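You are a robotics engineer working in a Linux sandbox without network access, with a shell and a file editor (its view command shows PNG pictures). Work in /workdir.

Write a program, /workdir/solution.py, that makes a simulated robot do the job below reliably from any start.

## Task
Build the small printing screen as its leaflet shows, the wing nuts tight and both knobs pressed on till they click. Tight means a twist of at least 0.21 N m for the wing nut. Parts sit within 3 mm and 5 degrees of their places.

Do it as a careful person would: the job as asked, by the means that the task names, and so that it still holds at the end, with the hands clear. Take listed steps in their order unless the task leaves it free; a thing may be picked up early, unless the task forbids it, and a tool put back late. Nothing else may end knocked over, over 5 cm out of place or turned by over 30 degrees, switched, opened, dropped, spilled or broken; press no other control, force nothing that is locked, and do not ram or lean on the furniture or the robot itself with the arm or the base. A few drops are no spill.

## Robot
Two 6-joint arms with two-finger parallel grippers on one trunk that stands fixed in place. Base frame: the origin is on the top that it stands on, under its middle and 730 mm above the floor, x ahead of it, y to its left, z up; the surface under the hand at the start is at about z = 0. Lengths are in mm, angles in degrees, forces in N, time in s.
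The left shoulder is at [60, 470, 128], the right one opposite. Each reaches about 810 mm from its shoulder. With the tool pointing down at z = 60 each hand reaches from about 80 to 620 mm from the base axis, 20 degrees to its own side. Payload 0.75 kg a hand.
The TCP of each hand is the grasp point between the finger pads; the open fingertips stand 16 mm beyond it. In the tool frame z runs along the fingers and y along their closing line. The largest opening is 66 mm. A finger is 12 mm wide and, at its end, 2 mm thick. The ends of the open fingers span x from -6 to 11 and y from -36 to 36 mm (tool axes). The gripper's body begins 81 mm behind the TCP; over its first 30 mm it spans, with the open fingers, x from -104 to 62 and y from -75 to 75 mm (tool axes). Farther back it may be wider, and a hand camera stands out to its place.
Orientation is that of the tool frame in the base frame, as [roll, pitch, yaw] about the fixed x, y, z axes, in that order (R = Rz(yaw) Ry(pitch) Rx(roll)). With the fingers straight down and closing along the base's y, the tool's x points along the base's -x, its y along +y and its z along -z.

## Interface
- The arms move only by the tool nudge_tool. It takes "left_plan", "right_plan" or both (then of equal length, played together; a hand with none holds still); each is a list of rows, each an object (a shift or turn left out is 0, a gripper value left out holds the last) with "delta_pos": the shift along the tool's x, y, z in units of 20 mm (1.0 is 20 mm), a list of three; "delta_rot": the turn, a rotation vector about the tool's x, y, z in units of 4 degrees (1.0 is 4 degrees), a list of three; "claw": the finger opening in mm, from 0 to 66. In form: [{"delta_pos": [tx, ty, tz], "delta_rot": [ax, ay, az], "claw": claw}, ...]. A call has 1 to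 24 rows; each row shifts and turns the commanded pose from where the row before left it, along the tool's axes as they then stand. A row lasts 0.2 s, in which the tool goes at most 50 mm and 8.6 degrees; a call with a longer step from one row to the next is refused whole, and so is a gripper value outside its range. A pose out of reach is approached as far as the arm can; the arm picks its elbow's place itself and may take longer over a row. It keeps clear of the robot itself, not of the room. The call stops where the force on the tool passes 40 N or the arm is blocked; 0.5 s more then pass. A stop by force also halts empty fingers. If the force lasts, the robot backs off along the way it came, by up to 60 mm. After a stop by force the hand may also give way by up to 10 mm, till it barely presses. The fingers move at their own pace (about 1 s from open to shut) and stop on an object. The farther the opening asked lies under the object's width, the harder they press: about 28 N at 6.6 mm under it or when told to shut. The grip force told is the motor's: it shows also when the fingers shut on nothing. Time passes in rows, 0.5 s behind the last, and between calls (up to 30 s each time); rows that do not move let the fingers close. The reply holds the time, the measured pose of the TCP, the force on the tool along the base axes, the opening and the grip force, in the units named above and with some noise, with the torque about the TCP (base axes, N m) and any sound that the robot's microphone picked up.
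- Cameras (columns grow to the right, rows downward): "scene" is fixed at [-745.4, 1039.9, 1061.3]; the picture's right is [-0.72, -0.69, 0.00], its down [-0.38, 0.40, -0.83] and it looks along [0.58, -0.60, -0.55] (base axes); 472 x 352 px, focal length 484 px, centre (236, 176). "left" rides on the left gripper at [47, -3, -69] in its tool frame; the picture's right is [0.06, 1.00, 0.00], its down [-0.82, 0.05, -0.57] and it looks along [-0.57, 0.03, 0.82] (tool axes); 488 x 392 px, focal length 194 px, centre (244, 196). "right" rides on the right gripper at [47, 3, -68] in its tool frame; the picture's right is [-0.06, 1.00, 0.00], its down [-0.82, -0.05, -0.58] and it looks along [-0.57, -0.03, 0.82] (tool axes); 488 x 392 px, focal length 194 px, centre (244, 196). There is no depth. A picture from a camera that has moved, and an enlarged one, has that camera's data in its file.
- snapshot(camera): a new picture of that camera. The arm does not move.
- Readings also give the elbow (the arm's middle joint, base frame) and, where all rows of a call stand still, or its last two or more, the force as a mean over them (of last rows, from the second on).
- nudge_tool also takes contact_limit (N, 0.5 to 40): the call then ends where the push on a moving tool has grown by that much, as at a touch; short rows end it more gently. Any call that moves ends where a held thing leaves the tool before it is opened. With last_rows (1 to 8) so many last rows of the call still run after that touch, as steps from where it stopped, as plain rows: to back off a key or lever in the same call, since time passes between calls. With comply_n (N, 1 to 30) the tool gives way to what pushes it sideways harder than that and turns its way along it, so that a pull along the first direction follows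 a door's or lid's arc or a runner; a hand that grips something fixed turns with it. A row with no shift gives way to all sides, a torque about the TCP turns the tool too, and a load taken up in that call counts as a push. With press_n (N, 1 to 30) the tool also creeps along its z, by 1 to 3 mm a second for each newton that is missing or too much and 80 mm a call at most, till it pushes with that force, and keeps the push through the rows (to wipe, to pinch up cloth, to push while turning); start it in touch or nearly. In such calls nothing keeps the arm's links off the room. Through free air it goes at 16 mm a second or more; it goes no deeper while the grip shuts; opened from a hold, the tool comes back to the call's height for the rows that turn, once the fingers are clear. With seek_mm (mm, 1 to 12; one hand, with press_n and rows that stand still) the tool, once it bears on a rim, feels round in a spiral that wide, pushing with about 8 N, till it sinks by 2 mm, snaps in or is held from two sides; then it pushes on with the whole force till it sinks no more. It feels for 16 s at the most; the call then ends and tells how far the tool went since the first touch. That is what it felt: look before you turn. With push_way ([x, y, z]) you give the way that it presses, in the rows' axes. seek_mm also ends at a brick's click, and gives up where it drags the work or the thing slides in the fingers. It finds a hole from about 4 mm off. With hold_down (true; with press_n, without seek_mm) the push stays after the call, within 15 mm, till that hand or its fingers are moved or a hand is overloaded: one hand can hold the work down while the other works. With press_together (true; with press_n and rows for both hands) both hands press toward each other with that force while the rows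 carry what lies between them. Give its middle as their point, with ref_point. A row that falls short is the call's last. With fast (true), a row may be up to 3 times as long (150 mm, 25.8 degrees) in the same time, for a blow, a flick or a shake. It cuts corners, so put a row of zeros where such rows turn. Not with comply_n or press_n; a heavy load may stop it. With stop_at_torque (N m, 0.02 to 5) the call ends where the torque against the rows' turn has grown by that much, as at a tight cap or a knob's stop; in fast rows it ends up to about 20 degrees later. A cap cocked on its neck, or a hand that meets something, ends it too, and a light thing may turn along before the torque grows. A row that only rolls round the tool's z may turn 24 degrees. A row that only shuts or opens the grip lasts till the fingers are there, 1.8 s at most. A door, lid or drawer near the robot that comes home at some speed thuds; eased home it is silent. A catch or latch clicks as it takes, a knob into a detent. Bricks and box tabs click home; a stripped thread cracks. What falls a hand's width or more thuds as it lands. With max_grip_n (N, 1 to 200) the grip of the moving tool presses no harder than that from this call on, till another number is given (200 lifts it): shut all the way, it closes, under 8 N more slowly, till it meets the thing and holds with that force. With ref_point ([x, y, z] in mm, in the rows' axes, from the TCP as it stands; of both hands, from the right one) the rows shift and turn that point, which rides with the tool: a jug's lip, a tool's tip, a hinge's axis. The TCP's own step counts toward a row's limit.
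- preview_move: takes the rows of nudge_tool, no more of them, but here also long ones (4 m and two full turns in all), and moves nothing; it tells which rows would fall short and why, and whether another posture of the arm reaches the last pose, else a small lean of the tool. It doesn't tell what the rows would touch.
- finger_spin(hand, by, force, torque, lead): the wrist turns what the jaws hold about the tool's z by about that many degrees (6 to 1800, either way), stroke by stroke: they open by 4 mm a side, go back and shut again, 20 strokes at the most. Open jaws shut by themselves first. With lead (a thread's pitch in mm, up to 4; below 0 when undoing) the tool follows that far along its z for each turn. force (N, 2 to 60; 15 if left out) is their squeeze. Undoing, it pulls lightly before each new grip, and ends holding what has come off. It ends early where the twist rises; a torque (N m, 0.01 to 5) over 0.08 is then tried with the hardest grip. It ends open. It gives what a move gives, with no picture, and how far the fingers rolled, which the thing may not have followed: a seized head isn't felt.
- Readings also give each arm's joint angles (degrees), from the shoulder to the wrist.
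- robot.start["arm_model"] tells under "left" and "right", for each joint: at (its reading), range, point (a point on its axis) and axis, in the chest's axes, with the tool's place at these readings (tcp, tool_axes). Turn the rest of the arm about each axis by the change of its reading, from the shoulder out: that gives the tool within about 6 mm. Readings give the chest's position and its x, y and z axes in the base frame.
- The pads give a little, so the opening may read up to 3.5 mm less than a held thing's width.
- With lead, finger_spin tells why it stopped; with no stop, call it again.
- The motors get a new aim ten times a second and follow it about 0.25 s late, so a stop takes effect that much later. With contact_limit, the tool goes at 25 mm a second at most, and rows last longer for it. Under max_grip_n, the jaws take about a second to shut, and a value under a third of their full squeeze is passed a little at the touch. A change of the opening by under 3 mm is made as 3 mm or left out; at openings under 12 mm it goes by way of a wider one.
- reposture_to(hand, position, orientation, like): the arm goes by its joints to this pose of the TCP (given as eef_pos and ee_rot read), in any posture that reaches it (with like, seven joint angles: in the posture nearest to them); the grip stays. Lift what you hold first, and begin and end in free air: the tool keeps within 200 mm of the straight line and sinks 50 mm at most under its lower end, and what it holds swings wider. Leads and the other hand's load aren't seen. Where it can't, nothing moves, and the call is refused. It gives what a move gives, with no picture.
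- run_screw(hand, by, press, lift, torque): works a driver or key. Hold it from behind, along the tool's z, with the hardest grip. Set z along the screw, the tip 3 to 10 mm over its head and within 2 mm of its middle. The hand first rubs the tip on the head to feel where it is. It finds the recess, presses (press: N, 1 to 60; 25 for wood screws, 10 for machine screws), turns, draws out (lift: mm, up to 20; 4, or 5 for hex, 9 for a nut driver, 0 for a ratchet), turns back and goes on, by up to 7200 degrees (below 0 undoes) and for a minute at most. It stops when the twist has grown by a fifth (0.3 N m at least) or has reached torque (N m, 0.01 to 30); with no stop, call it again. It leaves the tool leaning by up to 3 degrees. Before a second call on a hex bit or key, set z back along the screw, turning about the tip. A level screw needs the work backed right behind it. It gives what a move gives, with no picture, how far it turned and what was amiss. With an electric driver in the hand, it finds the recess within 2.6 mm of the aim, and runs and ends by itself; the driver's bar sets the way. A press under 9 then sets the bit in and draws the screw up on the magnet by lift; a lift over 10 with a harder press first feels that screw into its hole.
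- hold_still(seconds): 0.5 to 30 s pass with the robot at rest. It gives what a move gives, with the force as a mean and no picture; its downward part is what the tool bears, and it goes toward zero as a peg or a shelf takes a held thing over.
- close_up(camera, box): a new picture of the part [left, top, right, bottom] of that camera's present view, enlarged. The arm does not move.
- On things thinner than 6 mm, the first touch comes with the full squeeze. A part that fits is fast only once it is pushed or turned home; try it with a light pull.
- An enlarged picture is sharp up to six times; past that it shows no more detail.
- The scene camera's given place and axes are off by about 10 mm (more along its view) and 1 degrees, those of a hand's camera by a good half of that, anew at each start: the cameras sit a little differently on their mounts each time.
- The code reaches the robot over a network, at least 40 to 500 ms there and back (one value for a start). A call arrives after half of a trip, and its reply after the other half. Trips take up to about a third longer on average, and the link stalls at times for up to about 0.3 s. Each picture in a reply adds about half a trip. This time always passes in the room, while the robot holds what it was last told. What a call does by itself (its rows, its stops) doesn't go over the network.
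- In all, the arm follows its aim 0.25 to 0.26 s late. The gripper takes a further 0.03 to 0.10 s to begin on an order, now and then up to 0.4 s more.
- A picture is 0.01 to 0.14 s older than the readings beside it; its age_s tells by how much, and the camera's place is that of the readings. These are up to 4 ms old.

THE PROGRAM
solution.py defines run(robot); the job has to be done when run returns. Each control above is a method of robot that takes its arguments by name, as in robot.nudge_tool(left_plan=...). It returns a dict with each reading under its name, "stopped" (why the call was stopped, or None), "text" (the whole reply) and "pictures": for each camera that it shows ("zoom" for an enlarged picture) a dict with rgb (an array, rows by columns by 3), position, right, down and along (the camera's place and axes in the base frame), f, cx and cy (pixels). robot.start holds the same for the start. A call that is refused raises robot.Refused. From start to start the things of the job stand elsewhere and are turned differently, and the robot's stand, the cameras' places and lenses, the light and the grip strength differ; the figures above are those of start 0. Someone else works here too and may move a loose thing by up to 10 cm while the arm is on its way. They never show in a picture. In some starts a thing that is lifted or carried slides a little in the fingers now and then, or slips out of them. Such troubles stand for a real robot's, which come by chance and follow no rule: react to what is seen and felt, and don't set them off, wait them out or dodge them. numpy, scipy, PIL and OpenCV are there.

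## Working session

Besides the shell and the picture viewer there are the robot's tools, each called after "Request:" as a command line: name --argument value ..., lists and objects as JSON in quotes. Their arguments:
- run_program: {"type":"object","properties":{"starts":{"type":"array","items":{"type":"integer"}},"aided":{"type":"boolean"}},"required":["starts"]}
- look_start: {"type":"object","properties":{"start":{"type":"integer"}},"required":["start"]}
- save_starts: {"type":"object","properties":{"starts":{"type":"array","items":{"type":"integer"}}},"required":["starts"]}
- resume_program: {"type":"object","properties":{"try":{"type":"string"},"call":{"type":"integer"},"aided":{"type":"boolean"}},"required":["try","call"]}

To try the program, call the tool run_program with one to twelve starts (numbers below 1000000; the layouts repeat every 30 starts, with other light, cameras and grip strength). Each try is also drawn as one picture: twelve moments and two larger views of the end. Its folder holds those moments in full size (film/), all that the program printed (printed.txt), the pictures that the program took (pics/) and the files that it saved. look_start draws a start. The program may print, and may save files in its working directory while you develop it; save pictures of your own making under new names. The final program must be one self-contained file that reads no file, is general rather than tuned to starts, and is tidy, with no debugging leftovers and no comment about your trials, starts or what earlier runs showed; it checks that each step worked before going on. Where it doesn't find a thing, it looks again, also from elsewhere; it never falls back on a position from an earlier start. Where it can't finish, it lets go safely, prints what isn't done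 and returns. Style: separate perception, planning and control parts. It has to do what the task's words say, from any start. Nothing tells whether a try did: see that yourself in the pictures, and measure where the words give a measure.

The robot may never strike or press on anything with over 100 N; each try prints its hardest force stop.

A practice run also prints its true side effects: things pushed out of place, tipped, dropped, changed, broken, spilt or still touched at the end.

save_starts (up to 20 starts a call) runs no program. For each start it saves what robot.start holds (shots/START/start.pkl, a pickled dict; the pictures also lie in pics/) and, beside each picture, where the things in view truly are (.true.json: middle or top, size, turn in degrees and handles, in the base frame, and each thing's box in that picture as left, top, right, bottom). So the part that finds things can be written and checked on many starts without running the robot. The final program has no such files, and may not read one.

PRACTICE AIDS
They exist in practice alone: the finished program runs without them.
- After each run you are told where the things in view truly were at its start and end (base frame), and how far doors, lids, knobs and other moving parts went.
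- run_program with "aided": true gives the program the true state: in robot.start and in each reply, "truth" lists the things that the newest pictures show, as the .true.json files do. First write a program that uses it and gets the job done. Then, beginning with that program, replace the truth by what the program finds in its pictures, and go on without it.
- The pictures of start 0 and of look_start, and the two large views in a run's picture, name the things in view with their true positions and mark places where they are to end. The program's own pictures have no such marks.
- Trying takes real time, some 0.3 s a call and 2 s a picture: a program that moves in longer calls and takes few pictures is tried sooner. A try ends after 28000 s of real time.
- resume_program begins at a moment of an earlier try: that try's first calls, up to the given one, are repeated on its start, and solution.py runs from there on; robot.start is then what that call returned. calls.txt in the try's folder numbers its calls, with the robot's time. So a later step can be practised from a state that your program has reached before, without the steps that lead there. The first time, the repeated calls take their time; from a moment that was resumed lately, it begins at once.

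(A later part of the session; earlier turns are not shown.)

```bash
cd /workdir; cat dev/t5.py; cat dev/ks.py; cat dev/dv.py | head -60; dev/n.sh 044_start0 150 330 150 | head -90
```

```text
from rp import *
import re
KINDS={k.name:k for k in LEAFLET_ORDER}
def attempts(run):
    """(kind, seat, aim call, dip call, success)"""
    n=0
    for l in open(folder(run)+'/replies.txt'):
        if l[0].isdigit(): n=int(l.split()[0])
        elif l.startswith('# transfer'): kind=[k for k in LEAFLET_ORDER if k.name in l][0]; seat=l.split('-> ')[1].split()[0]
        elif l.startswith('# dipped'): dip=n
        elif l.startswith('# on pins'):
            h=[float(x) for x in re.search(r'\[(.*?)\]',l).group(1).split()]
            yield kind,int(seat),max(k for k in kept_list(run,'pins') if k<dip),dip,h
def evaluate(run,kinds,method):
    C=calls(run)
    for kind,seat,n,dip,h in attempts(run):
        if kind not in kinds: continue
        job=job_at(run,n); P=[pic(run,n-1,job),pic(run,n,job)]; side=C[n][1]['camera']; hand=job.hands[side]; arm=hand.arm
        hand.part=Part(kind,np.eye(4)); hand.held=kept(run,n,'hold')[2][0]; job.scene.move_panel(kept(run,n,'panel')[2][0]); old=kept(run,n,'pins')[2][0]; oldheld=hand.held
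        goal,info=method(hand,P,inverse(job.scene.panel)@old)
        arm.take(C[dip-1][2]); out=[]
        for g,held in ((old,oldheld),(goal,hand.held)):
            pl=pin_places(kind); hh=(apply(arm.tool@held,pl)-apply(g,pl))[:,2].mean(); T=arm.swung_up(arm.tool,kind.drop-hh); d=apply(T@held,pl)-apply(g,pl); x=level_x(T)
            out.append(f'{(d@x).mean():+.1f} {d@np.cross(UP,x)}'.replace(' 0.',' .'))
        dz=(arm.tool@hand.held-goal)[2,3]-(arm.tool@oldheld-old)[2,3]
        print(run[-1],n,side[0],kind.name[:5],'lean %+.0f'%np.degrees(np.arcsin(-arm.tool[2,0])),'OK  ' if max(h)<-2.1 else 'fail',np.round(np.array(h)+dz,1),'old',out[0],'new',out[1],info)
def plain(hand,P,seat):
    hand.measure_hold(P); hand.measure_panel(P); s=hand.scene; kind=hand.part.kind
    k=int(np.argmin([norm((T-seat)[:3,3]) for T in kind.seats])); turn=min(turns_of(kind),key=lambda t:norm(pose_error(kind.seats[k]@t,seat)))
    goal=s.panel@kind.seats[k]@turn
    return goal,'z %.1f'%(goal[2,3]-kind.seats[k][2,3])
if __name__=='__main__':
    np.set_printoptions(precision=1)
    for s in range(4): evaluate(f'044_start{s}',BARS,plain)
import sys,glob,cv2,numpy as np
run=sys.argv[1]; lo=int(sys.argv[2]) if len(sys.argv)>2 else 0; hi=int(sys.argv[3]) if len(sys.argv)>3 else 99999
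pat=sys.argv[4] if len(sys.argv)>4 else ''
fs=[f for f in sorted(glob.glob(f'/workdir/runs/{run}*/k_*{pat}*.jpg')) if lo<=int(f.split('/k_')[1][:4])<=hi]
ims=[cv2.resize(cv2.imread(f),(488,392)) for f in fs][:20]; cols=min(len(ims),3 if len(ims)<=6 else 4 if len(ims)<=12 else 5)
S=np.zeros((392*((len(ims)+cols-1)//cols),488*cols,3),np.uint8)
for k,i in enumerate(ims): S[k//cols*392:k//cols*392+392,k%cols*488:k%cols*488+488]=i
s=min(1,1400/S.shape[1]); cv2.imwrite('/workdir/pics/m.png',cv2.resize(S,None,fx=s,fy=s,interpolation=cv2.INTER_AREA)); print(len(fs))
import sys,pickle,json,glob,time,os,subprocess
subprocess.run(['python3','/workdir/dev/build.py','lib'])
sys.path.insert(0,'/workdir/dev')
from sol import *
np.set_printoptions(precision=2,suppress=True,linewidth=200)
def load(png):
    d=json.load(open(png[:-4]+'.json')); d['rgb']=cv2.imread(png)[...,::-1]; return d
def draw(pic,items,k=2,blockers=(),gamma=.8,img=None):
    if img is None:
        img=cv2.resize((255*(pic.rgb[...,::-1]/255.)**gamma).astype(np.uint8),None,fx=k,fy=k,interpolation=cv2.INTER_CUBIC)
    for j,(m,T) in enumerate(items):
        X,al,w=edge_samples(pic,m,T,blockers)
        for p in pic.project(apply(T,X)): cv2.circle(img,tuple(int(round((v*k-.5)*16)) for v in p),14,[(0,0,255),(255,0,255),(0,255,255),(255,80,0)][j%4],-1,cv2.LINE_AA,4)
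    return img
def sheet(ims,cols,out='/workdir/pics/m.png',scale=1):
    h=max(i.shape[0] for i in ims);w=max(i.shape[1] for i in ims)
    S=np.zeros((h*((len(ims)+cols-1)//cols),w*cols,3),np.uint8)
    for k,i in enumerate(ims): S[k//cols*h:k//cols*h+i.shape[0],k%cols*w:k%cols*w+i.shape[1]]=i
    cv2.imwrite(out,cv2.resize(S,None,fx=scale,fy=scale,interpolation=cv2.INTER_AREA))
def read_pose(r,s): return pose(Rotation.from_euler('xyz',r[s+'_ee_rot'],degrees=True).as_matrix(),r[s+'_eef_pos'])
def cal_of(L,side):
    c=Calibration(side,np.eye(4),L['cals'][side][0]); c.seen_mount,c.errors=L['cals'][side][1:]; return c
def pic_of(c,d,gap):
    q=c.joints_of_picture(d); T=c.tool(q); p=Picture(d,T@c.mount(),finger_blockers(T,gap)); p.q,p.tool,p.side=q,T,c.side; return p
def survey(folder):
    L=pickle.load(open(folder+'/log.pkl','rb')); C={s:cal_of(L,s) for s in ('left','right')}
    truth={}
    for t in L['truth']:
        if 'centre' in t: truth[t['name'],tuple(t['centre'])]=t
    return [pic_of(C[s],d,g) for s,d,g in L['survey']],list(truth.values()),L
SURVEYS=sorted(glob.glob('/workdir/runs/019_start*'))+['/workdir/runs/018_start0','/workdir/runs/018_start3']
150 transfer left long bar [356.9 296.4 11.2] tilt 0.25 -> 1 [218.8 30.6 2] 0.0 cost 1.41 leans 180.0 179.75
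154 check long bar 0.96 284 [-0.9 0.3 -1.1 -0.1 -0.1 0]
156 settled 1 0.87 [-0.1 0.2 -0.3 -0 0.1 -0.1]
157 settled 0 0.62 [-0.1 0.2 -0.3 -0 0.1 -0.1]
158 at grip [-0.1 1.6 0.7 -0 -0 0]
159 gripped 27.1 28.2 [-0.1 1.5 0.7 -0 -0.1 0.1]
165 hold 0.95 480 [-0.5 -0.2 0 0.1 -0 -0.2]
165 panel 0.95 222 [0.2 -0.5 0.2 -0.4 -0 -0.3]
165 pins 0.0 0 [0 0 0 0 0 0]
165 offset 0 0
170 settled 2 0.51 [-0 -0 -0.2 -0.1 0 -0]
171 dipped [-0.3 0.4 24.9 0.1 0 0] ahead 0.37
171 hold 0.95 279 [0.2 0 -0.1 -0.1 0.1 -0]
171 on pins [-3.5 -2.9] 0.25
173 slid 14 [-0.4 -0.5 14.6 0.1 -0.1 0.1]
174 slid 4 [1.1 -0.4 6 0.1 -0.1 0.2]
175 ends 0.98 [0.3 0.7]
180 panel 0.88 221 [0.1 -0.3 -0.3 -0.3 0.1 0.2]
180 check long bar 0.94 275 [0 -0.4 1 -0 0 0]
180 sits True 0.38 [1.1 1] 0.34
180 transfer left long bar [411.9 223.9 10.1] tilt 1.24 -> 0 [390.8 41.6 1.5] 0.31 cost 2.04 leans 180.0 178.81
186 check long bar 0.96 282 [-2 0.7 -0 0.2 -0.5 0]
188 settled 1 0.68 [0.1 -0 -0.3 0 0.4 0.1]
189 settled 0 0.43 [0.1 -0 -0.3 0 0.4 0.1]
190 at grip [-0.3 -1.1 -0.2 -0.2 -0 0.3]
191 gripped 27.1 28.8 [-0.1 -1.1 0.8 -0.4 -0.2 0.4]
197 hold 0.97 455 [-1.9 -0.3 4.2 0.1 0.6 -0.2]
197 panel 0.94 184 [-1.2 0.6 0.4 -0.2 0.3 0]
197 pins 0.0 0 [0 0 0 0 0 0]
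197 offset 0 0
204 settled 4 1.21 [-0 -0 -0.3 -0.1 0.1 -0]
205 dipped [0 0.5 23.7 0.4 0.3 0] ahead 0.48
205 hold 0.97 261 [0.2 -0 -0 -0.1 0.1 0]
205 on pins [-5.4 -3.5] 0.57
207 slid 14 [0.1 -0.5 18.2 -0.1 0.1 0]
208 slid 18.2 [-1.7 -1.5 20.4 0.1 0.2 -0.2]
209 ends 0.96 [0.6 0.6]
213 panel 0.93 195 [1.1 -0.4 0.4 -0 -0.1 -0.2]
213 check long bar 0.95 274 [0 -0.2 0.1 -0.1 -0.1 -0]
213 sits True 0.22 [0.3 -0.1] 0.24
219 transfer right short bar [203.9 -179.4 18] tilt 0.22 -> 0 [312.5 -79.8 2.4] 0.1 cost 2.77 leans 180.0 179.77
223 check short bar 0.9 311 [-0.6 -0.7 -0.5 0.1 0.1 0]
225 settled 1 0.92 [-0 0.2 -0.2 -0.2 0.1 0]
226 settled 0 0.79 [-0 0.2 -0.2 -0.2 0.1 0]
227 at grip [-1.6 0.2 1.1 0.2 -0 0.1]
228 gripped 27.0 28.0 [-1.5 0.9 1.8 0.6 -0.1 -0.1]
234 hold 0.84 582 [0 0.6 0 -0.6 -0.1 0.1]
234 panel 0.96 130 [-0.4 -0.9 0.8 0.1 0.1 0.1]
234 pins 0.0 0 [0 0 0 0 0 0]
234 offset 0 0
240 settled 3 1.21 [-0.1 0.1 -0.4 -0.2 0.2 -0]
241 dipped [0.4 0.6 16 0.1 0.1 -0] ahead -0.46
241 hold 0.88 293 [-0.1 -0 -0.1 0.4 -3.6 -0.3]
241 on pins [3.2 -7.5] 3.43
244 hold 0.84 574 [-0.3 0 0.1 -0.1 -0 0]
244 panel 0.98 128 [0.3 -0.1 0.9 0.1 0 -0.1]
244 pins 0.0 0 [0 0 0 0 0 0]
244 offset 0 0
249 settled 2 0.95 [-0 -0.1 -0.1 -0.1 0 0]
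250 dipped [-0.7 -1.1 14 -0.4 0.2 0.1] ahead 0.77
250 hold 0.89 293 [0.2 -0 -0 0.1 0 -0]
250 on pins [-4.4 -3.8] 0.49
252 slid 14.08 [-1.8 1 13.4 0.2 0.1 0.2]
253 ends 0.88 [1 10.9]
255 slid 14.08 [1.2 -0.4 16 0.2 -0 0.1]
257 slid 14.08 [-1.7 2.3 15.9 0.3 -0.3 0]
258 ends 0.89 [1 11]
260 slid 14.08 [0.6 -0.4 16.4 0 -0 -0]
262 slid 14.08 [-2.7 2.9 16.3 0.3 -0.1 0]
263 ends 0.88 [1.2 11.2]
265 slid 14.08 [0.5 -0.9 15.5 0.1 -0.1 -0.2]
267 slid 14.08 [-2.2 2.3 15.5 0.3 -0.1 0.2]
268 ends 0.86 [1.6 10.6]
270 slid 14.08 [0.3 -0.4 15.2 0.1 -0.1 0.1]
272 slid 14.08 [-2.7 2.6 15.1 0.3 0.1 0.1]
273 ends 0.89 [1.3 10.8]
275 slid 14.08 [0.9 0.4 16.2 0.2 -0 -0.1]
278 hold 0.89 568 [1 -0 10.3 0.3 3.3 -0.2]
278 panel 0.96 135 [-0.3 -0.4 0.8 0 -0.1 0]
278 pins 0.0 0 [0 0 0 0 0 0]
278 offset 0.9 0
285 settled 4 0.68 [-0.1 0.1 -0.3 -0.1 -0 -0.1]
286 dipped [0.5 -0.7 14.1 -0.2 0.6 -0.1] ahead -0.44
286 hold 0.89 290 [0.4 0.1 -0.2 -0.2 -0.3 -0]
286 on pins [-4.4 -3.4] 0.23
288 slid 14.31 [0.2 1 14 -0 -0.1 0.1]
289 ends 0.9 [1.1 11.2]
291 slid 14.31 [1.2 0.6 16 0.3 -0.1 0.1]
293 slid 14.31 [-2.1 3.8 15.9 0.4 -0.1 0.2]
294 ends 0.89 [1 11.1]
```

```bash
cd /workdir; ls runs/044_start0/k_02[4-9]*.jpg | tr '\n' ' '; python3 dev/ks.py 044_start0 250 296 ends; grep -n "" runs/044_start0/calls.txt | sed -n 250,262p | cut -c1-200
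```

```text
runs/044_start0/k_0242_hold.jpg runs/044_start0/k_0246_hold.jpg runs/044_start0/k_0246_panel.jpg runs/044_start0/k_0246_pins.jpg runs/044_start0/k_0251_hold.jpg runs/044_start0/k_0254_ends.jpg runs/044_start0/k_0259_ends.jpg runs/044_start0/k_0264_ends.jpg runs/044_start0/k_0269_ends.jpg runs/044_start0/k_0274_ends.jpg runs/044_start0/k_0280_hold.jpg runs/044_start0/k_0280_panel.jpg runs/044_start0/k_0280_pins.jpg runs/044_start0/k_0287_hold.jpg runs/044_start0/k_0290_ends.jpg runs/044_start0/k_0295_ends.jpg 7
250:250 290.4 s nudge_tool
251:251 290.5 s snapshot
252:252 292.0 s nudge_tool
253:253 293.2 s nudge_tool
254:254 293.2 s snapshot
255:255 294.6 s nudge_tool
256:256 295.8 s nudge_tool
257:257 297.0 s nudge_tool
258:258 298.2 s nudge_tool
259:259 298.2 s snapshot
260:260 299.6 s nudge_tool
261:261 300.8 s nudge_tool
262:262 302.0 s nudge_tool
```

View /workdir/pics/m.png

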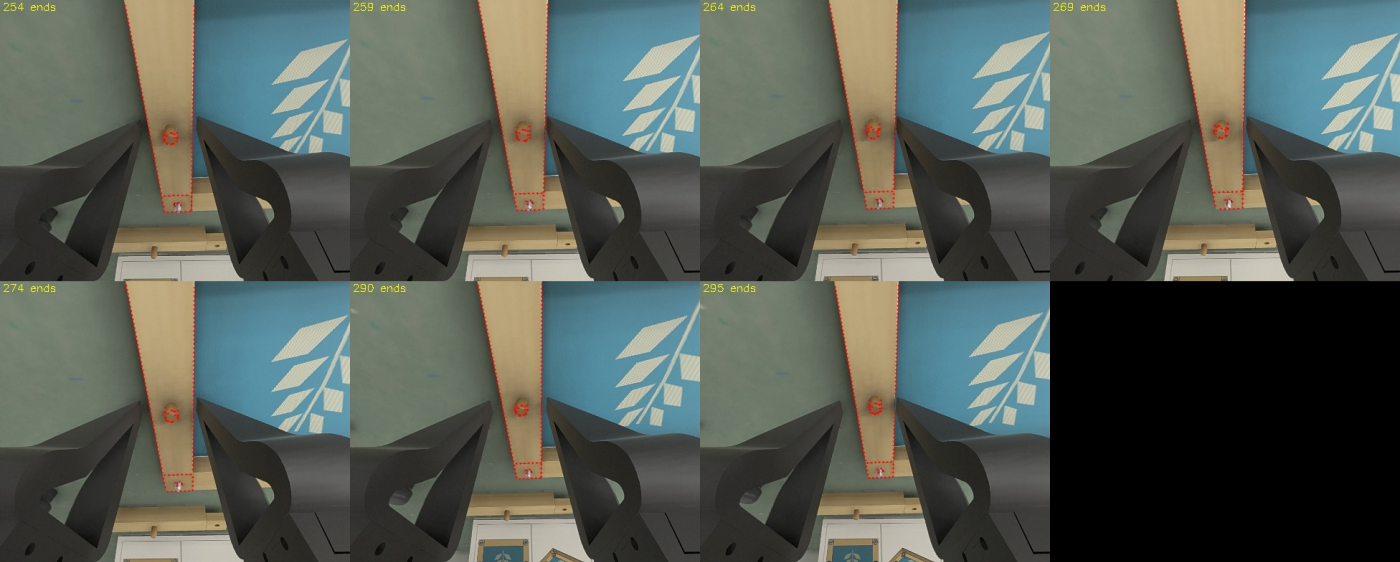

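```bash
cd /workdir; cat > dev/jl9.py <<'E'
from rp import *
def qof(side,r):
    a=object.__new__(Arm); a.side=side; a.take(r); return a.q
def samples(run):
    C=calls(run); cmd={}; lastq={}; out=[]
    for n in sorted(C):
        name,kw,r=C[n]
        if name=='reposture_to':
            s=kw['hand']; cmd[s]=pose(Rotation.from_euler('xyz',kw['orientation'],degrees=True).as_matrix(),kw['position']); lastq[s]=qof(s,r)
        elif name=='nudge_tool':
            s='left' if 'left_plan' in kw else 'right'
            if r['stopped'] or 'out of reach' in r['text']: cmd.pop(s,None)
            if s not in cmd: continue
            T=cmd[s]; path=[solve_joints(s,T)]
            for row in kw[s+'_plan']:
                T=T@pose(rot_of(4*np.array(row.get('delta_rot',[0,0,0]))),20*np.array(row.get('delta_pos',[0,0,0]))); path.append(solve_joints(s,T))
            cmd[s]=T; q=qof(s,r)
            if all(p is not None for p in path): out.append((s,n,np.array(path),lastq[s],q,r[s+'_contact_force'],r[s+'_eef_pos'],r[s+'_finger_force']))
            lastq[s]=q
    return out
if __name__=='__main__':
  D={}
  for st in range(4):
    S=samples(f'044_start{st}'); D[st]=S
    for side in SHOULDER:
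        line=f'{st} {side[0]} '
        for j in range(6):
            up=[];dn=[]
            for s,n,path,q0,q,F,p,sq in S:
                if s!=side or p[2]<55: continue
                d=np.diff(path[:,j]); 
                if not np.abs(d).max()>0.01: continue
                k=np.nonzero(np.abs(d)>0.003)[0][-1]; sg=np.sign(d[k]); run=0
                while k>=0 and d[k]*sg>=-1e-3: run+=abs(d[k]); k-=1
                if run<1.5: continue
                e=path[-1,j]-q[j]+gravity_load(s,q)[j]*COMPLIANCE[j]
                (up if sg>0 else dn).append(e)
            m=lambda a:np.median(a); iq=lambda a:np.subtract(*np.percentile(a,[84,16]))/2
            line+=f'| m{(m(up)+m(dn))/2:+.2f} h{(m(up)-m(dn))/2:.2f} s{(iq(up)+iq(dn))/2:.2f} '
        print(line)
  pickle.dump(D,open('/tmp/jl9.pkl','wb'))
E
python3 dev/jl9.py
```

```text
0 l | m+0.19 h0.16 s0.17 | m+0.03 h0.48 s0.25 | m-0.05 h0.29 s0.47 | m-0.20 h0.12 s0.12 | m+0.14 h0.20 s0.28 | m-0.15 h0.18 s0.26 
0 r | m-0.02 h0.14 s0.14 | m-0.09 h0.67 s0.31 | m-0.05 h0.36 s0.35 | m+0.01 h0.15 s0.11 | m+0.02 h0.22 s0.24 | m+0.04 h0.18 s0.19 
1 l | m+0.08 h0.15 s0.15 | m-0.13 h0.67 s0.21 | m-0.05 h0.42 s0.26 | m-0.02 h0.17 s0.11 | m-0.00 h0.21 s0.24 | m+0.02 h0.18 s0.20 
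1 r | m+0.00 h0.18 s0.13 | m-0.12 h0.65 s0.21 | m-0.02 h0.44 s0.20 | m-0.02 h0.15 s0.12 | m-0.04 h0.21 s0.22 | m+0.05 h0.17 s0.15 
2 l | m+0.06 h0.15 s0.15 | m-0.15 h0.61 s0.21 | m+0.02 h0.43 s0.22 | m+0.01 h0.14 s0.12 | m-0.08 h0.20 s0.21 | m+0.01 h0.21 s0.20 
2 r | m-0.01 h0.18 s0.10 | m-0.08 h0.61 s0.21 | m-0.08 h0.48 s0.23 | m+0.07 h0.13 s0.15 | m-0.00 h0.22 s0.23 | m-0.01 h0.14 s0.23 
3 l | m-0.01 h0.20 s0.11 | m-0.14 h0.64 s0.19 | m-0.03 h0.48 s0.22 | m-0.08 h0.14 s0.12 | m-0.04 h0.20 s0.18 | m-0.05 h0.20 s0.20 
3 r | m-0.01 h0.18 s0.09 | m-0.06 h0.58 s0.19 | m-0.05 h0.42 s0.14 | m+0.03 h0.18 s0.15 | m-0.04 h0.22 s0.15 | m+0.02 h0.18 s0.20 
```

```bash
cd /workdir; for s in 1 2 3; do dev/n.sh 044_start$s 0 9999 130 | awk '/transfer.*washer/{w=1} w' | grep -E "transfer|gripped|hold|pins|panel|dipped|sits|SETBACK" | head -34; echo; done
```

```text
420 transfer left washer [416.1 382.4 18] tilt 0.18 -> 1 [216.6 106 24] 0.62 cost 13.75 leans 180.0 179.2
430 gripped 20.8 27.4 [-0.2 0.2 0.2 0.2 -0.4 0.2]
436 hold 0.74 358 [-1.9 0.1 3 0.4 -5.3 0.3]
436 panel 0.78 260 [0 0.2 0.7 -0.1 -0 -0]
436 pins 0.71 107 [-0.7 -0.4 -0.1 0 -0 0]
444 dipped [-0.6 1.4 5.7 0.5 0.2 0.1] ahead 1.07
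444 hold 0.84 285 [1.3 0 -2.4 -0.4 3.4 -0.3]
444 on pins [-0] 3.8
450 hold 0.74 373 [-1.2 -0 2.1 0.2 -4.1 0.3]
450 panel 0.8 247 [-0.1 -0 0.4 -0 -0.1 -0]
450 pins 0.61 107 [-0.2 0.3 0 -0 -0 0]
458 dipped [-0.3 0.2 6 0.6 0.2 0.4] ahead 0.41
458 hold 0.73 259 [-0.6 0.1 0.6 -0.6 -4.9 -0.3]
458 on pins [-2.9] 4.68
462 panel 0.72 134 [-0.1 0.1 1.1 -0 0.2 -0]
462 sits False 0.0 [0] 0.15
462 SETBACK a washer does not sit right
538 panel again [np.float64(0.64), np.float64(0.76), None] [-0.1 -0.8 -1.2 0.9 -0.3 0]
553 transfer left washer [484.6 395.8 17.9] tilt 0.8 -> 2 [182.8 -62.9 22] 0.0 cost 7.1 leans 168.0 168.77
563 gripped 20.8 27.3 [-0.2 0.4 2.1 -0.1 -0.3 -0.1]
569 hold 0.71 399 [-0.3 0.2 -0 0.6 0.5 -0.3]
569 panel 0.75 317 [-0.6 1.3 3 0.3 0 -0.1]
569 pins 0.9 91 [0.2 0.3 -0.2 0 -0 -0]
575 dipped [0.4 0.9 6.5 0.1 -0.1 0.2] ahead 0.94
575 hold 0.93 293 [0 -0 -0.1 0.1 -0.4 -0.1]
575 on pins [-1.6] 0.08
578 hold 0.72 399 [-0 -0 0.1 -0 0.1 -0.5]
578 panel 0.75 324 [0.2 -0.3 3.1 0.6 0.1 -0]
578 pins 0.89 100 [0.2 0.4 -0.2 0 -0 0]
585 dipped [0.1 0.3 3.1 0.7 0.2 -0.2] ahead 0.32
585 hold 0.94 294 [0.1 -0 -0.2 -0.1 -0.1 -0.1]
585 on pins [-4.9] 1.17
589 panel 0.83 206 [-0.1 0.6 3.2 0.2 -0.2 -0]
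589 sits True 0.59 [-1.8] 0.23

676 transfer left washer [336.5 382.8 18.6] tilt 0.7 -> 3 [188.9 121.5 23.4] 0.85 cost 12.32 leans 180.0 179.84
686 gripped 20.9 26.1 [0.7 1 0.8 0 -0.4 0.1]
692 hold 0.87 393 [-0.3 -0.2 0.3 -0.5 1.1 -0]
692 panel 0.71 255 [-1.4 2.4 1.7 -0.1 -0.1 -0.1]
692 pins 0.7 113 [0.5 0.3 0 -0 0 0]
703 dipped [-0.6 1 2.4 0.8 0.3 0.1] ahead 1.02
703 hold 0.72 286 [-1.4 0.1 1.5 0.8 3.1 0.1]
703 on pins [-7.3] 3.95
708 panel 0.75 135 [-0.7 0.7 1.4 0.2 0.4 -0.4]
708 sits True 0.55 [-1.9] 0.4
708 transfer left washer [406.2 375.5 18.7] tilt 0.57 -> 0 [185.3 -46.7 24] 0.46 cost 17.21 leans 168.0 168.7
718 gripped 20.9 25.7 [1 0.1 0.6 -0.2 -0.6 0]
724 hold 0.72 381 [0 -0.2 0.1 0.1 0.7 0.4]
724 panel 0.77 358 [0.8 0.2 3.7 0.3 -0.4 0.1]
724 pins 0.86 107 [0.5 0.2 0 0 0 0]
733 dipped [-0.9 -0.2 4.8 0.3 0.3 0.2] ahead -0.28
733 hold 0.96 285 [-0.1 -0 0.1 0 -0.2 -0]
733 on pins [-3.5] 0.48
737 panel 0.76 216 [-0.4 -0.3 1.9 -0.2 0.1 -0.2]
737 sits True 0.97 [-1.2] 0.06
737 transfer left washer [412.7 435.2 18.4] tilt 0.32 -> 2 [419.9 122.2 23.4] 0.24 cost 24.29 leans 158.0 157.45
748 gripped 20.9 25.9 [-0.1 1.1 1.3 -0.1 -0.3 -0.2]
754 hold 0.94 339 [-0.2 -0.2 1.2 0.1 0.8 0.2]
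754 panel 0.83 270 [1 -0.9 1.9 -0.4 -0.1 0.4]
754 pins 0.57 72 [0.1 0.1 -0 -0 -0 0]
762 dipped [-1.2 0.7 2.9 0.4 0.5 0.1] ahead -0.29
762 hold 0.89 278 [0.2 -0 -0.2 -0.4 0.3 -0.6]
762 on pins [-5] 1.07
766 panel 0.88 203 [2.5 -0.1 1.6 0.1 -0.6 -0.8]
766 sits False 0.0 [0] 0.6
766 SETBACK a washer does not sit right
842 panel again [np.float64(0.58), None, None] [-0.6 -0.1 -2.6 -1.2 0.8 -0.1]
848 transfer left washer [342.8 442.3 18.5] tilt 0.67 -> 2 [423.5 120 22] 0.0 cost 35.32 leans 180.0 179.33
855 gripped 20.9 25.9 [-0.9 0.1 0.1 0.1 0.1 -0.1]

735 transfer left washer [402.3 399.8 18.9] tilt 0.14 -> 0 [413.2 105.4 25.4] 0.63 cost 13.13 leans 180.0 179.36
745 gripped 20.9 27.0 [0.2 -0.4 1.4 -0.2 -0.5 0.2]
751 hold 0.73 378 [-0.7 0.3 1.2 -0.6 -0.4 -0.4]
751 panel 0.77 259 [0.2 0.4 1.8 0.1 -0.1 0.4]
751 pins 0.68 101 [-0.3 0.1 0.1 0 0 0]
756 dipped [0.4 0 6.9 -0.1 0 -0.2] ahead -0.06
756 hold 0.64 284 [-1 0 1.5 0.1 -2.9 0.1]
756 on pins [-2.8] 2.96
760 panel 0.75 169 [0.3 0.3 2 0.1 -0.3 -0.1]
760 sits False 0.0 [0] 0.28
760 SETBACK a washer does not sit right
838 panel again [None, None, None] None
854 transfer left washer [472 406 19.1] tilt 0.17 -> 1 [181.5 107.3 22] 0.0 cost 0.49 leans 180.0 179.83
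863 gripped 20.9 27.7 [-0.2 -0.3 0.2 0.1 -0.1 -0.1]
869 hold 0.67 372 [-2.4 0.3 3.7 -1.4 -5.4 -0.1]
869 panel 0.71 229 [-0.9 0.5 1.6 0.8 0.3 0]
869 pins 0.76 109 [-0.2 0.7 -0.2 -0 -0 -0]
874 dipped [-0.6 1.5 3.9 0.5 0.2 -0.1] ahead 1.59
874 hold 0.95 292 [2.2 -0.1 -3.5 0.7 5.7 -0.3]
874 on pins [-0.5] 7.2
880 hold 0.68 367 [-2 0.2 3.3 -0.9 -5.5 0]
880 panel 0.77 210 [-0.1 -0.3 1.7 -0.3 -0 0]
880 pins 0.71 104 [0.1 0 0.1 -0 0 0]
887 dipped [-0.5 0.7 5.2 0.5 0.3 0.1] ahead 0.81
887 hold 0.73 287 [0.7 -0.1 -1.1 0.5 0.8 0.2]
887 on pins [-1.8] 1.32
891 panel 0.64 123 [-0.3 0.3 1.8 0.5 0.4 -0.1]
891 sits True 3.43 [1] 0.72
891 SETBACK a washer does not sit right
967 panel again [np.float64(0.59), None, None] [-0.2 0.3 -0.3 0.2 -0.5 0.1]
977 transfer left washer [466.7 465.8 18.7] tilt 0.49 -> 1 [180 108.1 22] 0.0 cost 25.2 leans 180.0 179.51
987 gripped 20.9 27.0 [-0.2 0 -0 -0 -0 0.1]
993 hold 0.86 393 [0.1 0.2 0.3 -2 1 0]
993 panel 0.68 240 [0.6 -0.4 2.3 0.1 -0.3 0.1]
```

```bash
cd /workdir; cat > /tmp/v.py <<'E'
import sys; sys.path.insert(0,'/workdir/dev')
from rp import *
ims=[]
for run,ns in (('044_start1',(438,445,452)),('044_start3',(753,871,875))):
    for n in ns:
        n=min(kept_list(run,'hold'),key=lambda k:abs(k-n))
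        ims.append(cv2.resize(cv2.imread(folder(run)+f'/k_{n:04d}_hold.jpg'),(488,392)))
sheet(ims,3)
E
python3 /tmp/v.py
```

```text
(no output)
```

View /workdir/pics/m.png

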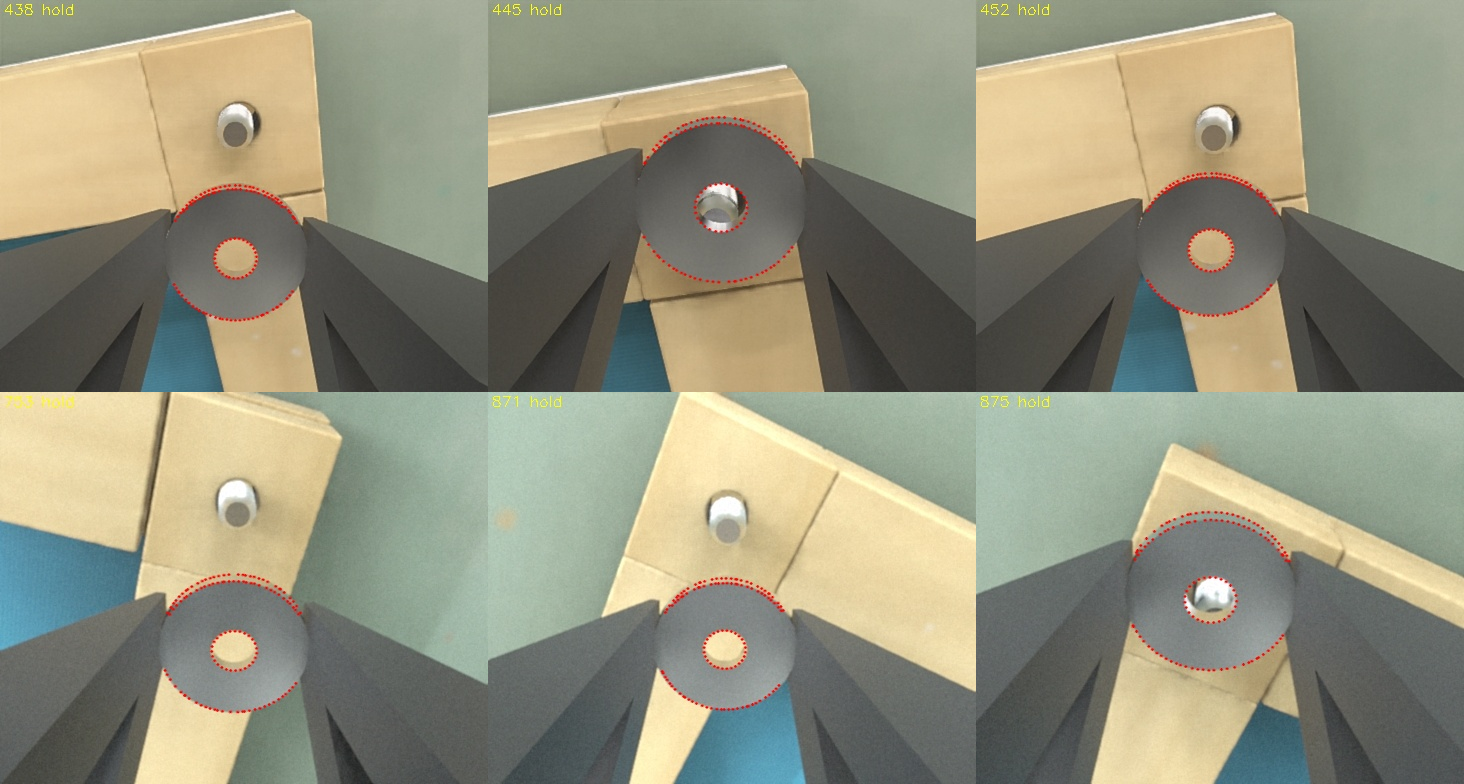

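```bash
cd /workdir; cat > dev/t6.py <<'E'
from rp import *
from t5 import attempts
np.set_printoptions(precision=1)
def data():
    out=[]
    for s in (1,2,3):
        run=f'044_start{s}'; C=calls(run); prev=None
        lines=open(folder(run)+'/replies.txt').read().split('\n')
        for kind,seat,n,dip,h in attempts(run):
            if kind is not WASHER: continue
            job=job_at(run,n)
            for m,ns in ((n,(n-1,n)),(dip+1,(dip+1,))):
                P=[pic(run,k,job) for k in ns]; P=[p.relative_to(p.tool) for p in P]
                old=kept(run,m,'hold')[2][0]
                level=inverse(levelled(pic(run,m,job).tool@old))@pic(run,m,job).tool@old
                out.append((run,m,P,old,old@inverse(level)))
    return out
def new_fit(P,held):
    kind=WASHER; prior=squared(kind,held); fixed=(0.1,0.1,0.1,4,1,4)
    fit=fit_model(P,kind.model,prior,fixed,(5,3,2,1.2))
    sight=unit(fit.pose[:3,3]-P[0].camera[:3,3])
    fits=[fit_model(P,kind.model,shift(*s*sight)@fit.pose,fixed,(0.6,0.4,0.3)) for s in (-3,-1.5,0,1.5,3)]
    b=max(fits,key=lambda f:f.quality)
    return fit_model(P,kind.model,b.pose,(2,6,3,4,1,4),(0.4,0.3,0.3)),[round(f.quality,2) for f in fits]
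if __name__=='__main__':
  for run,m,P,old,lev in data():
    a=fit_in_fingers(P,WASHER,lev); b,q=new_fit(P,lev)
    ang=lambda T:np.degrees(np.arctan2(T[0,2],-T[2,2]))
    print(run[-1],m,len(P),'old',apply(old,WASHER.middle),'%.1f'%ang(old),'lin',apply(a.pose,WASHER.middle),'%.1f %.2f'%(ang(a.pose),a.quality),'new',apply(b.pose,WASHER.middle),'%.1f %.2f'%(ang(b.pose),b.quality),np.array(q)*10)
E
python3 dev/t6.py
```

```text
1 438 2 old [ 1.7  0.1 14.7] 5.9 lin [ 1.7  0.2 14.8] 6.1 0.74 new [ 3.1  0.2 12. ] 0.7 0.87 [8.7 8.7 6.6 6.5 6.5]
1 445 1 old [ 3.   0.2 12.3] 2.5 lin [ 2.6  0.2 12.9] 3.8 0.67 new [ 3.2  0.2 11.9] 1.7 0.90 [7.9 7.8 7.7 6.7 6.4]
1 452 2 old [ 1.8  0.1 14.4] 6.6 lin [ 1.8  0.2 14.4] 6.4 0.76 new [ 3.2  0.2 11.9] 1.4 0.85 [8.5 8.5 8.5 6.8 6.7]
1 459 1 old [ 1.4  0.2 15.1] 11.5 lin [ 1.4  0.2 15.1] 11.3 0.73 new [ 3.1  0.2 11.9] 3.2 0.85 [8.  8.1 8.  6.8 6.6]
1 571 2 old [ 3.2  0.2 10.6] -11.8 lin [ 3.2  0.2 10.6] -11.7 0.71 new [ 3.2  0.2 10.6] -11.7 0.71 [7.  7.1 7.  7.1 7.1]
1 576 1 old [ 3.2  0.2 10.5] -11.3 lin [ 3.2  0.2 10.6] -11.3 0.93 new [ 3.2  0.2 10.6] -11.3 0.93 [9.3 9.3 9.3 9.3 9.3]
1 580 2 old [ 3.2  0.2 10.6] -11.4 lin [ 3.2  0.2 10.6] -11.4 0.72 new [ 3.2  0.2 10.6] -11.3 0.73 [7.2 7.2 7.2 7.2 7.2]
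1 586 1 old [ 3.3  0.2 10.4] -11.3 lin [ 3.2  0.2 10.5] -11.2 0.94 new [ 3.2  0.2 10.5] -11.2 0.94 [9.2 9.2 9.2 9.2 9.2]
1 612 2 old [ 3.7  0.2 10.1] -0.1 lin [ 3.7  0.2 10.1] -0.0 0.89 new [ 3.7  0.2 10.2] 0.0 0.89 [8.6 8.6 8.6 8.7 8.5]
1 616 1 old [ 2.5  0.1 12.2] 8.6 lin [ 2.5  0.1 12.1] 8.4 0.76 new [ 3.6  0.2 10. ] 3.9 0.91 [8.2 8.2 6.4 6.4 6.3]
1 624 2 old [ 2.4  0.1 12.1] 11.5 lin [ 2.6  0.1 11.6] 10.4 0.76 new [ 3.4  0.2 10.2] 7.2 0.83 [8.2 8.2 8.1 7.3 7.3]
1 632 1 old [ 2.5  0.2 11.8] 12.0 lin [ 2.7  0.2 11.6] 11.3 0.85 new [ 3.5  0.2 10. ] 7.3 0.96 [9.  8.5 8.3 8.5 8.5]
1 636 2 old [ 2.4  0.2 12.1] 11.9 lin [ 2.5  0.2 11.9] 11.2 0.84 new [ 2.4  0.2 12. ] 11.3 0.84 [8.4 8.5 8.5 8.3 8.3]
1 643 1 old [ 2.7  0.2 11.4] 13.5 lin [ 2.7  0.2 11.4] 12.8 0.89 new [3.6 0.2 9.9] 9.0 0.95 [9.2 8.7 8.8 8.9 8.9]
1 650 2 old [ 2.6  0.2 11.6] 13.0 lin [ 2.7  0.2 11.3] 11.5 0.83 new [ 2.6  0.2 11.5] 12.1 0.82 [8.2 8.1 8.1 8.1 8.1]
1 658 1 old [ 2.6  0.2 11.6] 13.4 lin [ 2.7  0.2 11.4] 12.7 0.90 new [3.6 0.2 9.8] 9.0 0.97 [9.3 9.3 9.  9.  9. ]
1 795 2 old [ 6.1  0.1 13.9] -31.7 lin [ 6.1  0.1 14. ] -31.8 0.95 new [ 6.1  0.1 14. ] -31.8 0.95 [9.5 9.5 9.5 9.5 9.5]
1 809 1 old [ 6.2  0.2 13.9] -31.8 lin [ 6.1  0.2 13.9] -31.9 0.93 new [ 6.1  0.2 14. ] -31.8 0.93 [8.6 8.6 8.6 8.6 8.6]
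2 694 2 old [ 2.5 -0.2 11.3] -0.4 lin [ 2.3 -0.2 11.5] 0.2 0.86 new [ 2.4 -0.2 11.5] 0.1 0.88 [8.8 8.8 8.8 8.8 8.8]
2 704 1 old [ 1.  -0.1 12.8] -3.5 lin [ 1.1 -0.1 12.6] -3.7 0.72 new [ 1.  -0.1 12.8] -3.5 0.72 [6.2 6.3 6.3 6.3 6.3]
2 726 2 old [ 2.6 -0.2 12.5] -11.7 lin [ 2.5 -0.2 12.7] -11.5 0.73 new [ 2.5 -0.2 12.7] -11.5 0.73 [7.4 7.4 7.4 7.4 7.4]
2 734 1 old [ 2.6 -0.2 12.6] -11.5 lin [ 2.5 -0.2 12.7] -11.4 0.98 new [ 2.5 -0.2 12.8] -11.4 0.98 [9.8 9.8 9.8 9.8 9.8]
2 756 2 old [ 3.2 -0.2 13. ] 21.8 lin [ 3.2 -0.2 13. ] 23.0 0.95 new [ 3.2 -0.2 13. ] 22.9 0.95 [9.5 9.5 9.5 9.5 9.5]
2 763 1 old [ 3.4 -0.3 12.8] 21.5 lin [ 3.3 -0.3 12.8] 21.6 0.91 new [ 3.3 -0.2 12.9] 21.8 0.92 [9.2 9.2 9.2 9.2 9.2]
2 863 2 old [ 4.5 -0.2 12.1] -1.0 lin [ 4.5 -0.2 12.1] -0.6 0.90 new [ 4.5 -0.2 12. ] -0.7 0.91 [9. 9. 9. 9. 9.]
2 869 1 old [ 4.6 -0.2 11.9] 0.6 lin [ 4.4 -0.2 12.1] 0.6 0.93 new [ 4.5 -0.2 12. ] 0.5 0.94 [6.8 9.1 9.1 9.1 9.1]
3 753 2 old [ 2.5  0.2 11.7] 0.9 lin [ 2.   0.2 12.6] 2.8 0.70 new [ 2.9  0.2 11. ] 0.4 0.85 [8.4 8.4 8.4 8.4 8.4]
3 757 1 old [ 1.6  0.3 13.2] 3.9 lin [ 1.6  0.3 13.3] 4.1 0.64 new [ 3.   0.2 10.8] 0.3 0.91 [9.  5.5 6.  5.9 5.9]
3 871 2 old [ 1.4  0.3 15.4] 5.7 lin [ 1.4  0.2 15.4] 5.4 0.66 new [ 3.6  0.2 11.7] -0.4 0.78 [7.7 5.7 6.1 5.9 6. ]
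3 875 1 old [ 3.5  0.2 11.8] 0.0 lin [ 3.5  0.2 11.8] 0.2 0.95 new [ 3.5  0.2 11.8] 0.3 0.95 [6.8 6.9 7.1 6.5 6.4]
3 882 2 old [ 1.6  0.3 15.1] 5.5 lin [ 1.7  0.2 15. ] 5.0 0.68 new [ 3.5  0.2 11.8] -0.1 0.82 [8.1 8.1 6.6 6.2 6.1]
3 888 1 old [ 2.3  0.2 14. ] 4.7 lin [ 2.3  0.2 14. ] 4.8 0.71 new [ 3.5  0.2 11.8] 1.1 0.93 [8.  8.  7.5 7.2 5.7]
3 995 2 old [ 3.8  0.2 12.2] -0.8 lin [ 3.7  0.2 12.3] -0.5 0.85 new [ 3.7  0.2 12.3] -0.5 0.86 [8.4 8.4 8.4 8.4 8.4]
3 1002 1 old [ 3.7  0.2 11.8] -18.6 lin [ 3.7  0.2 11.8] -18.7 0.89 new [ 1.4  0.4 16.3] -1.3 0.33 [3.3 3.2 3.1 3.2 3.2]
3 1010 2 old [ 3.6  0.3 11.8] -24.2 lin [ 3.5  0.2 12. ] -24.1 0.88 new [ 3.5  0.2 12.1] -24.1 0.87 [6.3 6.2 6.2 6.2 6.2]
3 1016 1 old [ 3.8  0.2 11.4] -23.9 lin [ 3.7  0.2 11.6] -23.8 0.92 new [ 3.7  0.2 11.6] -23.8 0.92 [9.1 9.1 9.1 9.1 9.1]
3 1020 2 old [ 3.7  0.3 11.5] -23.7 lin [ 3.6  0.2 11.7] -23.6 0.90 new [ 3.6  0.2 11.7] -23.6 0.90 [8.9 8.9 8.9 8.9 8.9]
3 1027 1 old [ 3.8  0.2 11.3] -23.2 lin [ 3.7  0.2 11.6] -23.0 0.91 new [ 3.7  0.2 11.6] -23.0 0.91 [9.1 9.1 9.1 9.1 9.1]
3 1034 2 old [ 3.7  0.2 11.6] -22.9 lin [ 3.6  0.2 11.8] -22.8 0.89 new [ 3.6  0.2 11.8] -22.8 0.89 [8.7 8.7 8.7 8.8 8.8]
3 1038 1 old [ 3.9  0.2 11.2] -23.2 lin [ 3.7  0.2 11.5] -23.1 0.96 new [ 3.7  0.2 11.5] -23.1 0.96 [9.6 9.6 9.6 9.5 9.6]
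3 1172 2 old [ 2.1  0.2 13.2] -11.0 lin [ 2.1  0.2 13.2] -11.4 0.91 new [-0.2  0.3 15.7] -15.0 0.61 [5.6 5.6 5.5 5.5 5.4]
3 1176 1 old [ 2.2  0.2 13. ] -11.3 lin [ 2.2  0.2 13.1] -11.4 0.98 new [ 2.2  0.2 13.1] -11.4 0.98 [9.6 9.6 9.6 9.6 9.6]
3 1183 2 old [ 2.1  0.1 13.1] -11.1 lin [ 2.1  0.2 13.2] -11.5 0.91 new [ 2.1  0.2 13.2] -11.4 0.91 [9.1 9.  9.  9.1 9.1]
3 1188 1 old [ 2.2  0.2 13. ] -11.3 lin [ 2.2  0.2 13. ] -11.4 0.96 new [ 2.2  0.2 13. ] -11.4 0.96 [9.6 9.6 9.6 9.6 9.6]
3 1192 2 old [ 2.1  0.2 13.2] -11.0 lin [ 2.1  0.2 13.2] -11.5 0.91 new [ 2.1  0.2 13.2] -11.5 0.91 [9.1 9.1 9.1 9.1 9.1]
3 1198 1 old [ 2.2  0.2 13. ] -11.2 lin [ 2.2  0.2 13.1] -11.4 0.98 new [ 2.2  0.2 13.1] -11.4 0.98 [9.7 9.7 9.7 9.7 9.7]
3 1205 2 old [ 2.1  0.1 13.1] -11.0 lin [ 2.1  0.2 13.2] -11.4 0.91 new [ 2.1  0.2 13.2] -11.4 0.91 [9.1 9.1 9.1 5.  5.2]
3 1209 1 old [ 2.3  0.1 12.9] -11.3 lin [ 2.2  0.2 13. ] -11.5 0.99 new [ 2.2  0.2 13. ] -11.4 0.99 [9.7 9.7 9.7 9.7 9.7]
```

```bash
cd /workdir; python3 - <<'E'
import sys; sys.path.insert(0,'/workdir/dev')
from ed import *
s=open('/workdir/src/e_stock.py').read()
a=s.index('def fit_in_fingers'); b=s.index('def cells_of_part')
s=s[:a]+'''def near_misses(picture, kind, T):
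    """Poses that a fit may have taken for this one: a bar slid along, or a washer's two rims mixed up."""
    if kind in BARS:
        return [T @ shift(x=x) for x in sorted(range(-15, 16, 3), key=abs)]
    sight, right = unit(T[:3, 3] - picture.camera[:3, 3]), picture.camera[:3, 0]
    errors = itertools.product((0, -3, 3), (0, -5, 5)) if kind is WASHER else [(0, 0)]
    return [shift(*depth * sight) @ turned_about(T[:3, 3], rot_of(tilt * right)) @ T for depth, tilt in errors]


def fit_in_fingers(pictures, kind, held):
    """Where a part sits between the fingers, given where it was last; all poses are in the tool's frame."""
    search, prior = (5, 3, 2, 1.2, 0.7, 0.4), squared(kind, held)
    spread = (1 if kind in BARS else 2, 6, 2 if kind in BARS else 3, 4, 1, 4)
    fit = fit_model(pictures, kind.model, held, spread, search, prior)
    if fit.quality < 0.62:
        slides = [shift(x, 0, z) @ prior for x, z in ((7, 0), (-7, 0), (0, 6), (0, -5))]
        slides += [pose(rot_y(turn)) @ prior for turn in ((-8, 8) if kind in BARS else (-25, 25))]
        again = best_fit(pictures, kind.model, slides, (3, 12, 4, 6, 1, 5), search)
        fit = again if again.quality > fit.quality + 0.08 else fit
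    T, search = fit.pose, (0.6, 0.4, 0.3)
    if kind in BARS:
        T, search = squared(kind, T) @ shift(x=(held[:3, 3] - T[:3, 3]) @ T[:3, 0]), (1.5, 1, 0.6, 0.4)
    fits = [fit_model(pictures, kind.model, start, spread, search) for start in near_misses(pictures[0], kind, T)]
    return fits[int(np.argmax([fit.quality - 0.0015 * k for k, fit in enumerate(fits)]))]


'''+s[b:]
open('/workdir/src/e_stock.py','w').write(s)
E
cat > /tmp/t.py <<'E'
import sys; sys.path.insert(0,'/workdir/dev')
from t6 import *
line=''
for run,m,P,old,lev in data():
    a=fit_in_fingers(P,WASHER,lev)
    ang=lambda T:np.degrees(np.arctan2(T[0,2],-T[2,2]))
    p=apply(a.pose,WASHER.middle)
    line+=f'{run[-1]} {m} {p[0]:.1f} {p[2]:.1f} {ang(a.pose):.1f} q{a.quality:.2f}'+('   |  ' if len(P)==2 else '\n')
print(line)
E
python3 /tmp/t.py
```

```text
1 438 3.1 12.0 0.8 q0.87   |  1 445 3.2 11.9 1.6 q0.90
1 452 3.2 11.9 1.5 q0.86   |  1 459 3.1 12.1 3.6 q0.84
1 571 3.2 10.6 -11.8 q0.71   |  1 576 3.2 10.6 -11.2 q0.93
1 580 3.2 10.6 -11.4 q0.72   |  1 586 3.2 10.5 -11.2 q0.94
1 612 3.7 10.1 -0.1 q0.90   |  1 616 3.5 10.2 4.4 q0.91
1 624 3.4 10.3 7.3 q0.83   |  1 632 3.6 10.0 7.3 q0.97
1 636 3.3 10.4 8.0 q0.87   |  1 643 3.6 9.9 9.0 q0.95
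1 650 3.0 10.9 11.4 q0.83   |  1 658 3.6 9.9 9.1 q0.97
1 795 6.1 14.0 -31.8 q0.95   |  1 809 6.1 13.9 -31.9 q0.93
2 694 2.4 11.5 0.1 q0.89   |  2 704 2.7 10.5 1.4 q0.78
2 726 2.5 12.7 -11.5 q0.73   |  2 734 2.5 12.7 -11.4 q0.98
2 756 3.2 13.1 23.3 q0.95   |  2 763 3.3 13.0 22.7 q0.93
2 863 4.5 12.0 -0.7 q0.91   |  2 869 4.5 12.1 0.6 q0.94
3 753 2.9 11.0 0.4 q0.85   |  3 757 3.0 10.9 0.4 q0.91
3 871 3.6 11.7 -0.3 q0.78   |  3 875 3.6 11.8 0.1 q0.95
3 882 3.5 11.8 -0.0 q0.82   |  3 888 3.5 11.8 1.1 q0.93
3 995 3.7 12.2 -0.6 q0.86   |  3 1002 3.7 11.8 -18.8 q0.90
3 1010 3.5 12.0 -24.1 q0.87   |  3 1016 3.7 11.6 -23.8 q0.92
3 1020 3.6 11.7 -23.7 q0.90   |  3 1027 3.7 11.6 -23.0 q0.92
3 1034 3.6 11.8 -22.8 q0.88   |  3 1038 3.7 11.5 -23.1 q0.96
3 1172 2.1 13.2 -11.3 q0.91   |  3 1176 2.2 13.1 -11.4 q0.98
3 1183 2.1 13.2 -11.4 q0.91   |  3 1188 2.2 13.0 -11.4 q0.96
3 1192 2.1 13.2 -11.5 q0.91   |  3 1198 2.2 13.1 -11.4 q0.98
3 1205 2.1 13.2 -11.4 q0.91   |  3 1209 2.2 13.0 -11.5 q0.99
```

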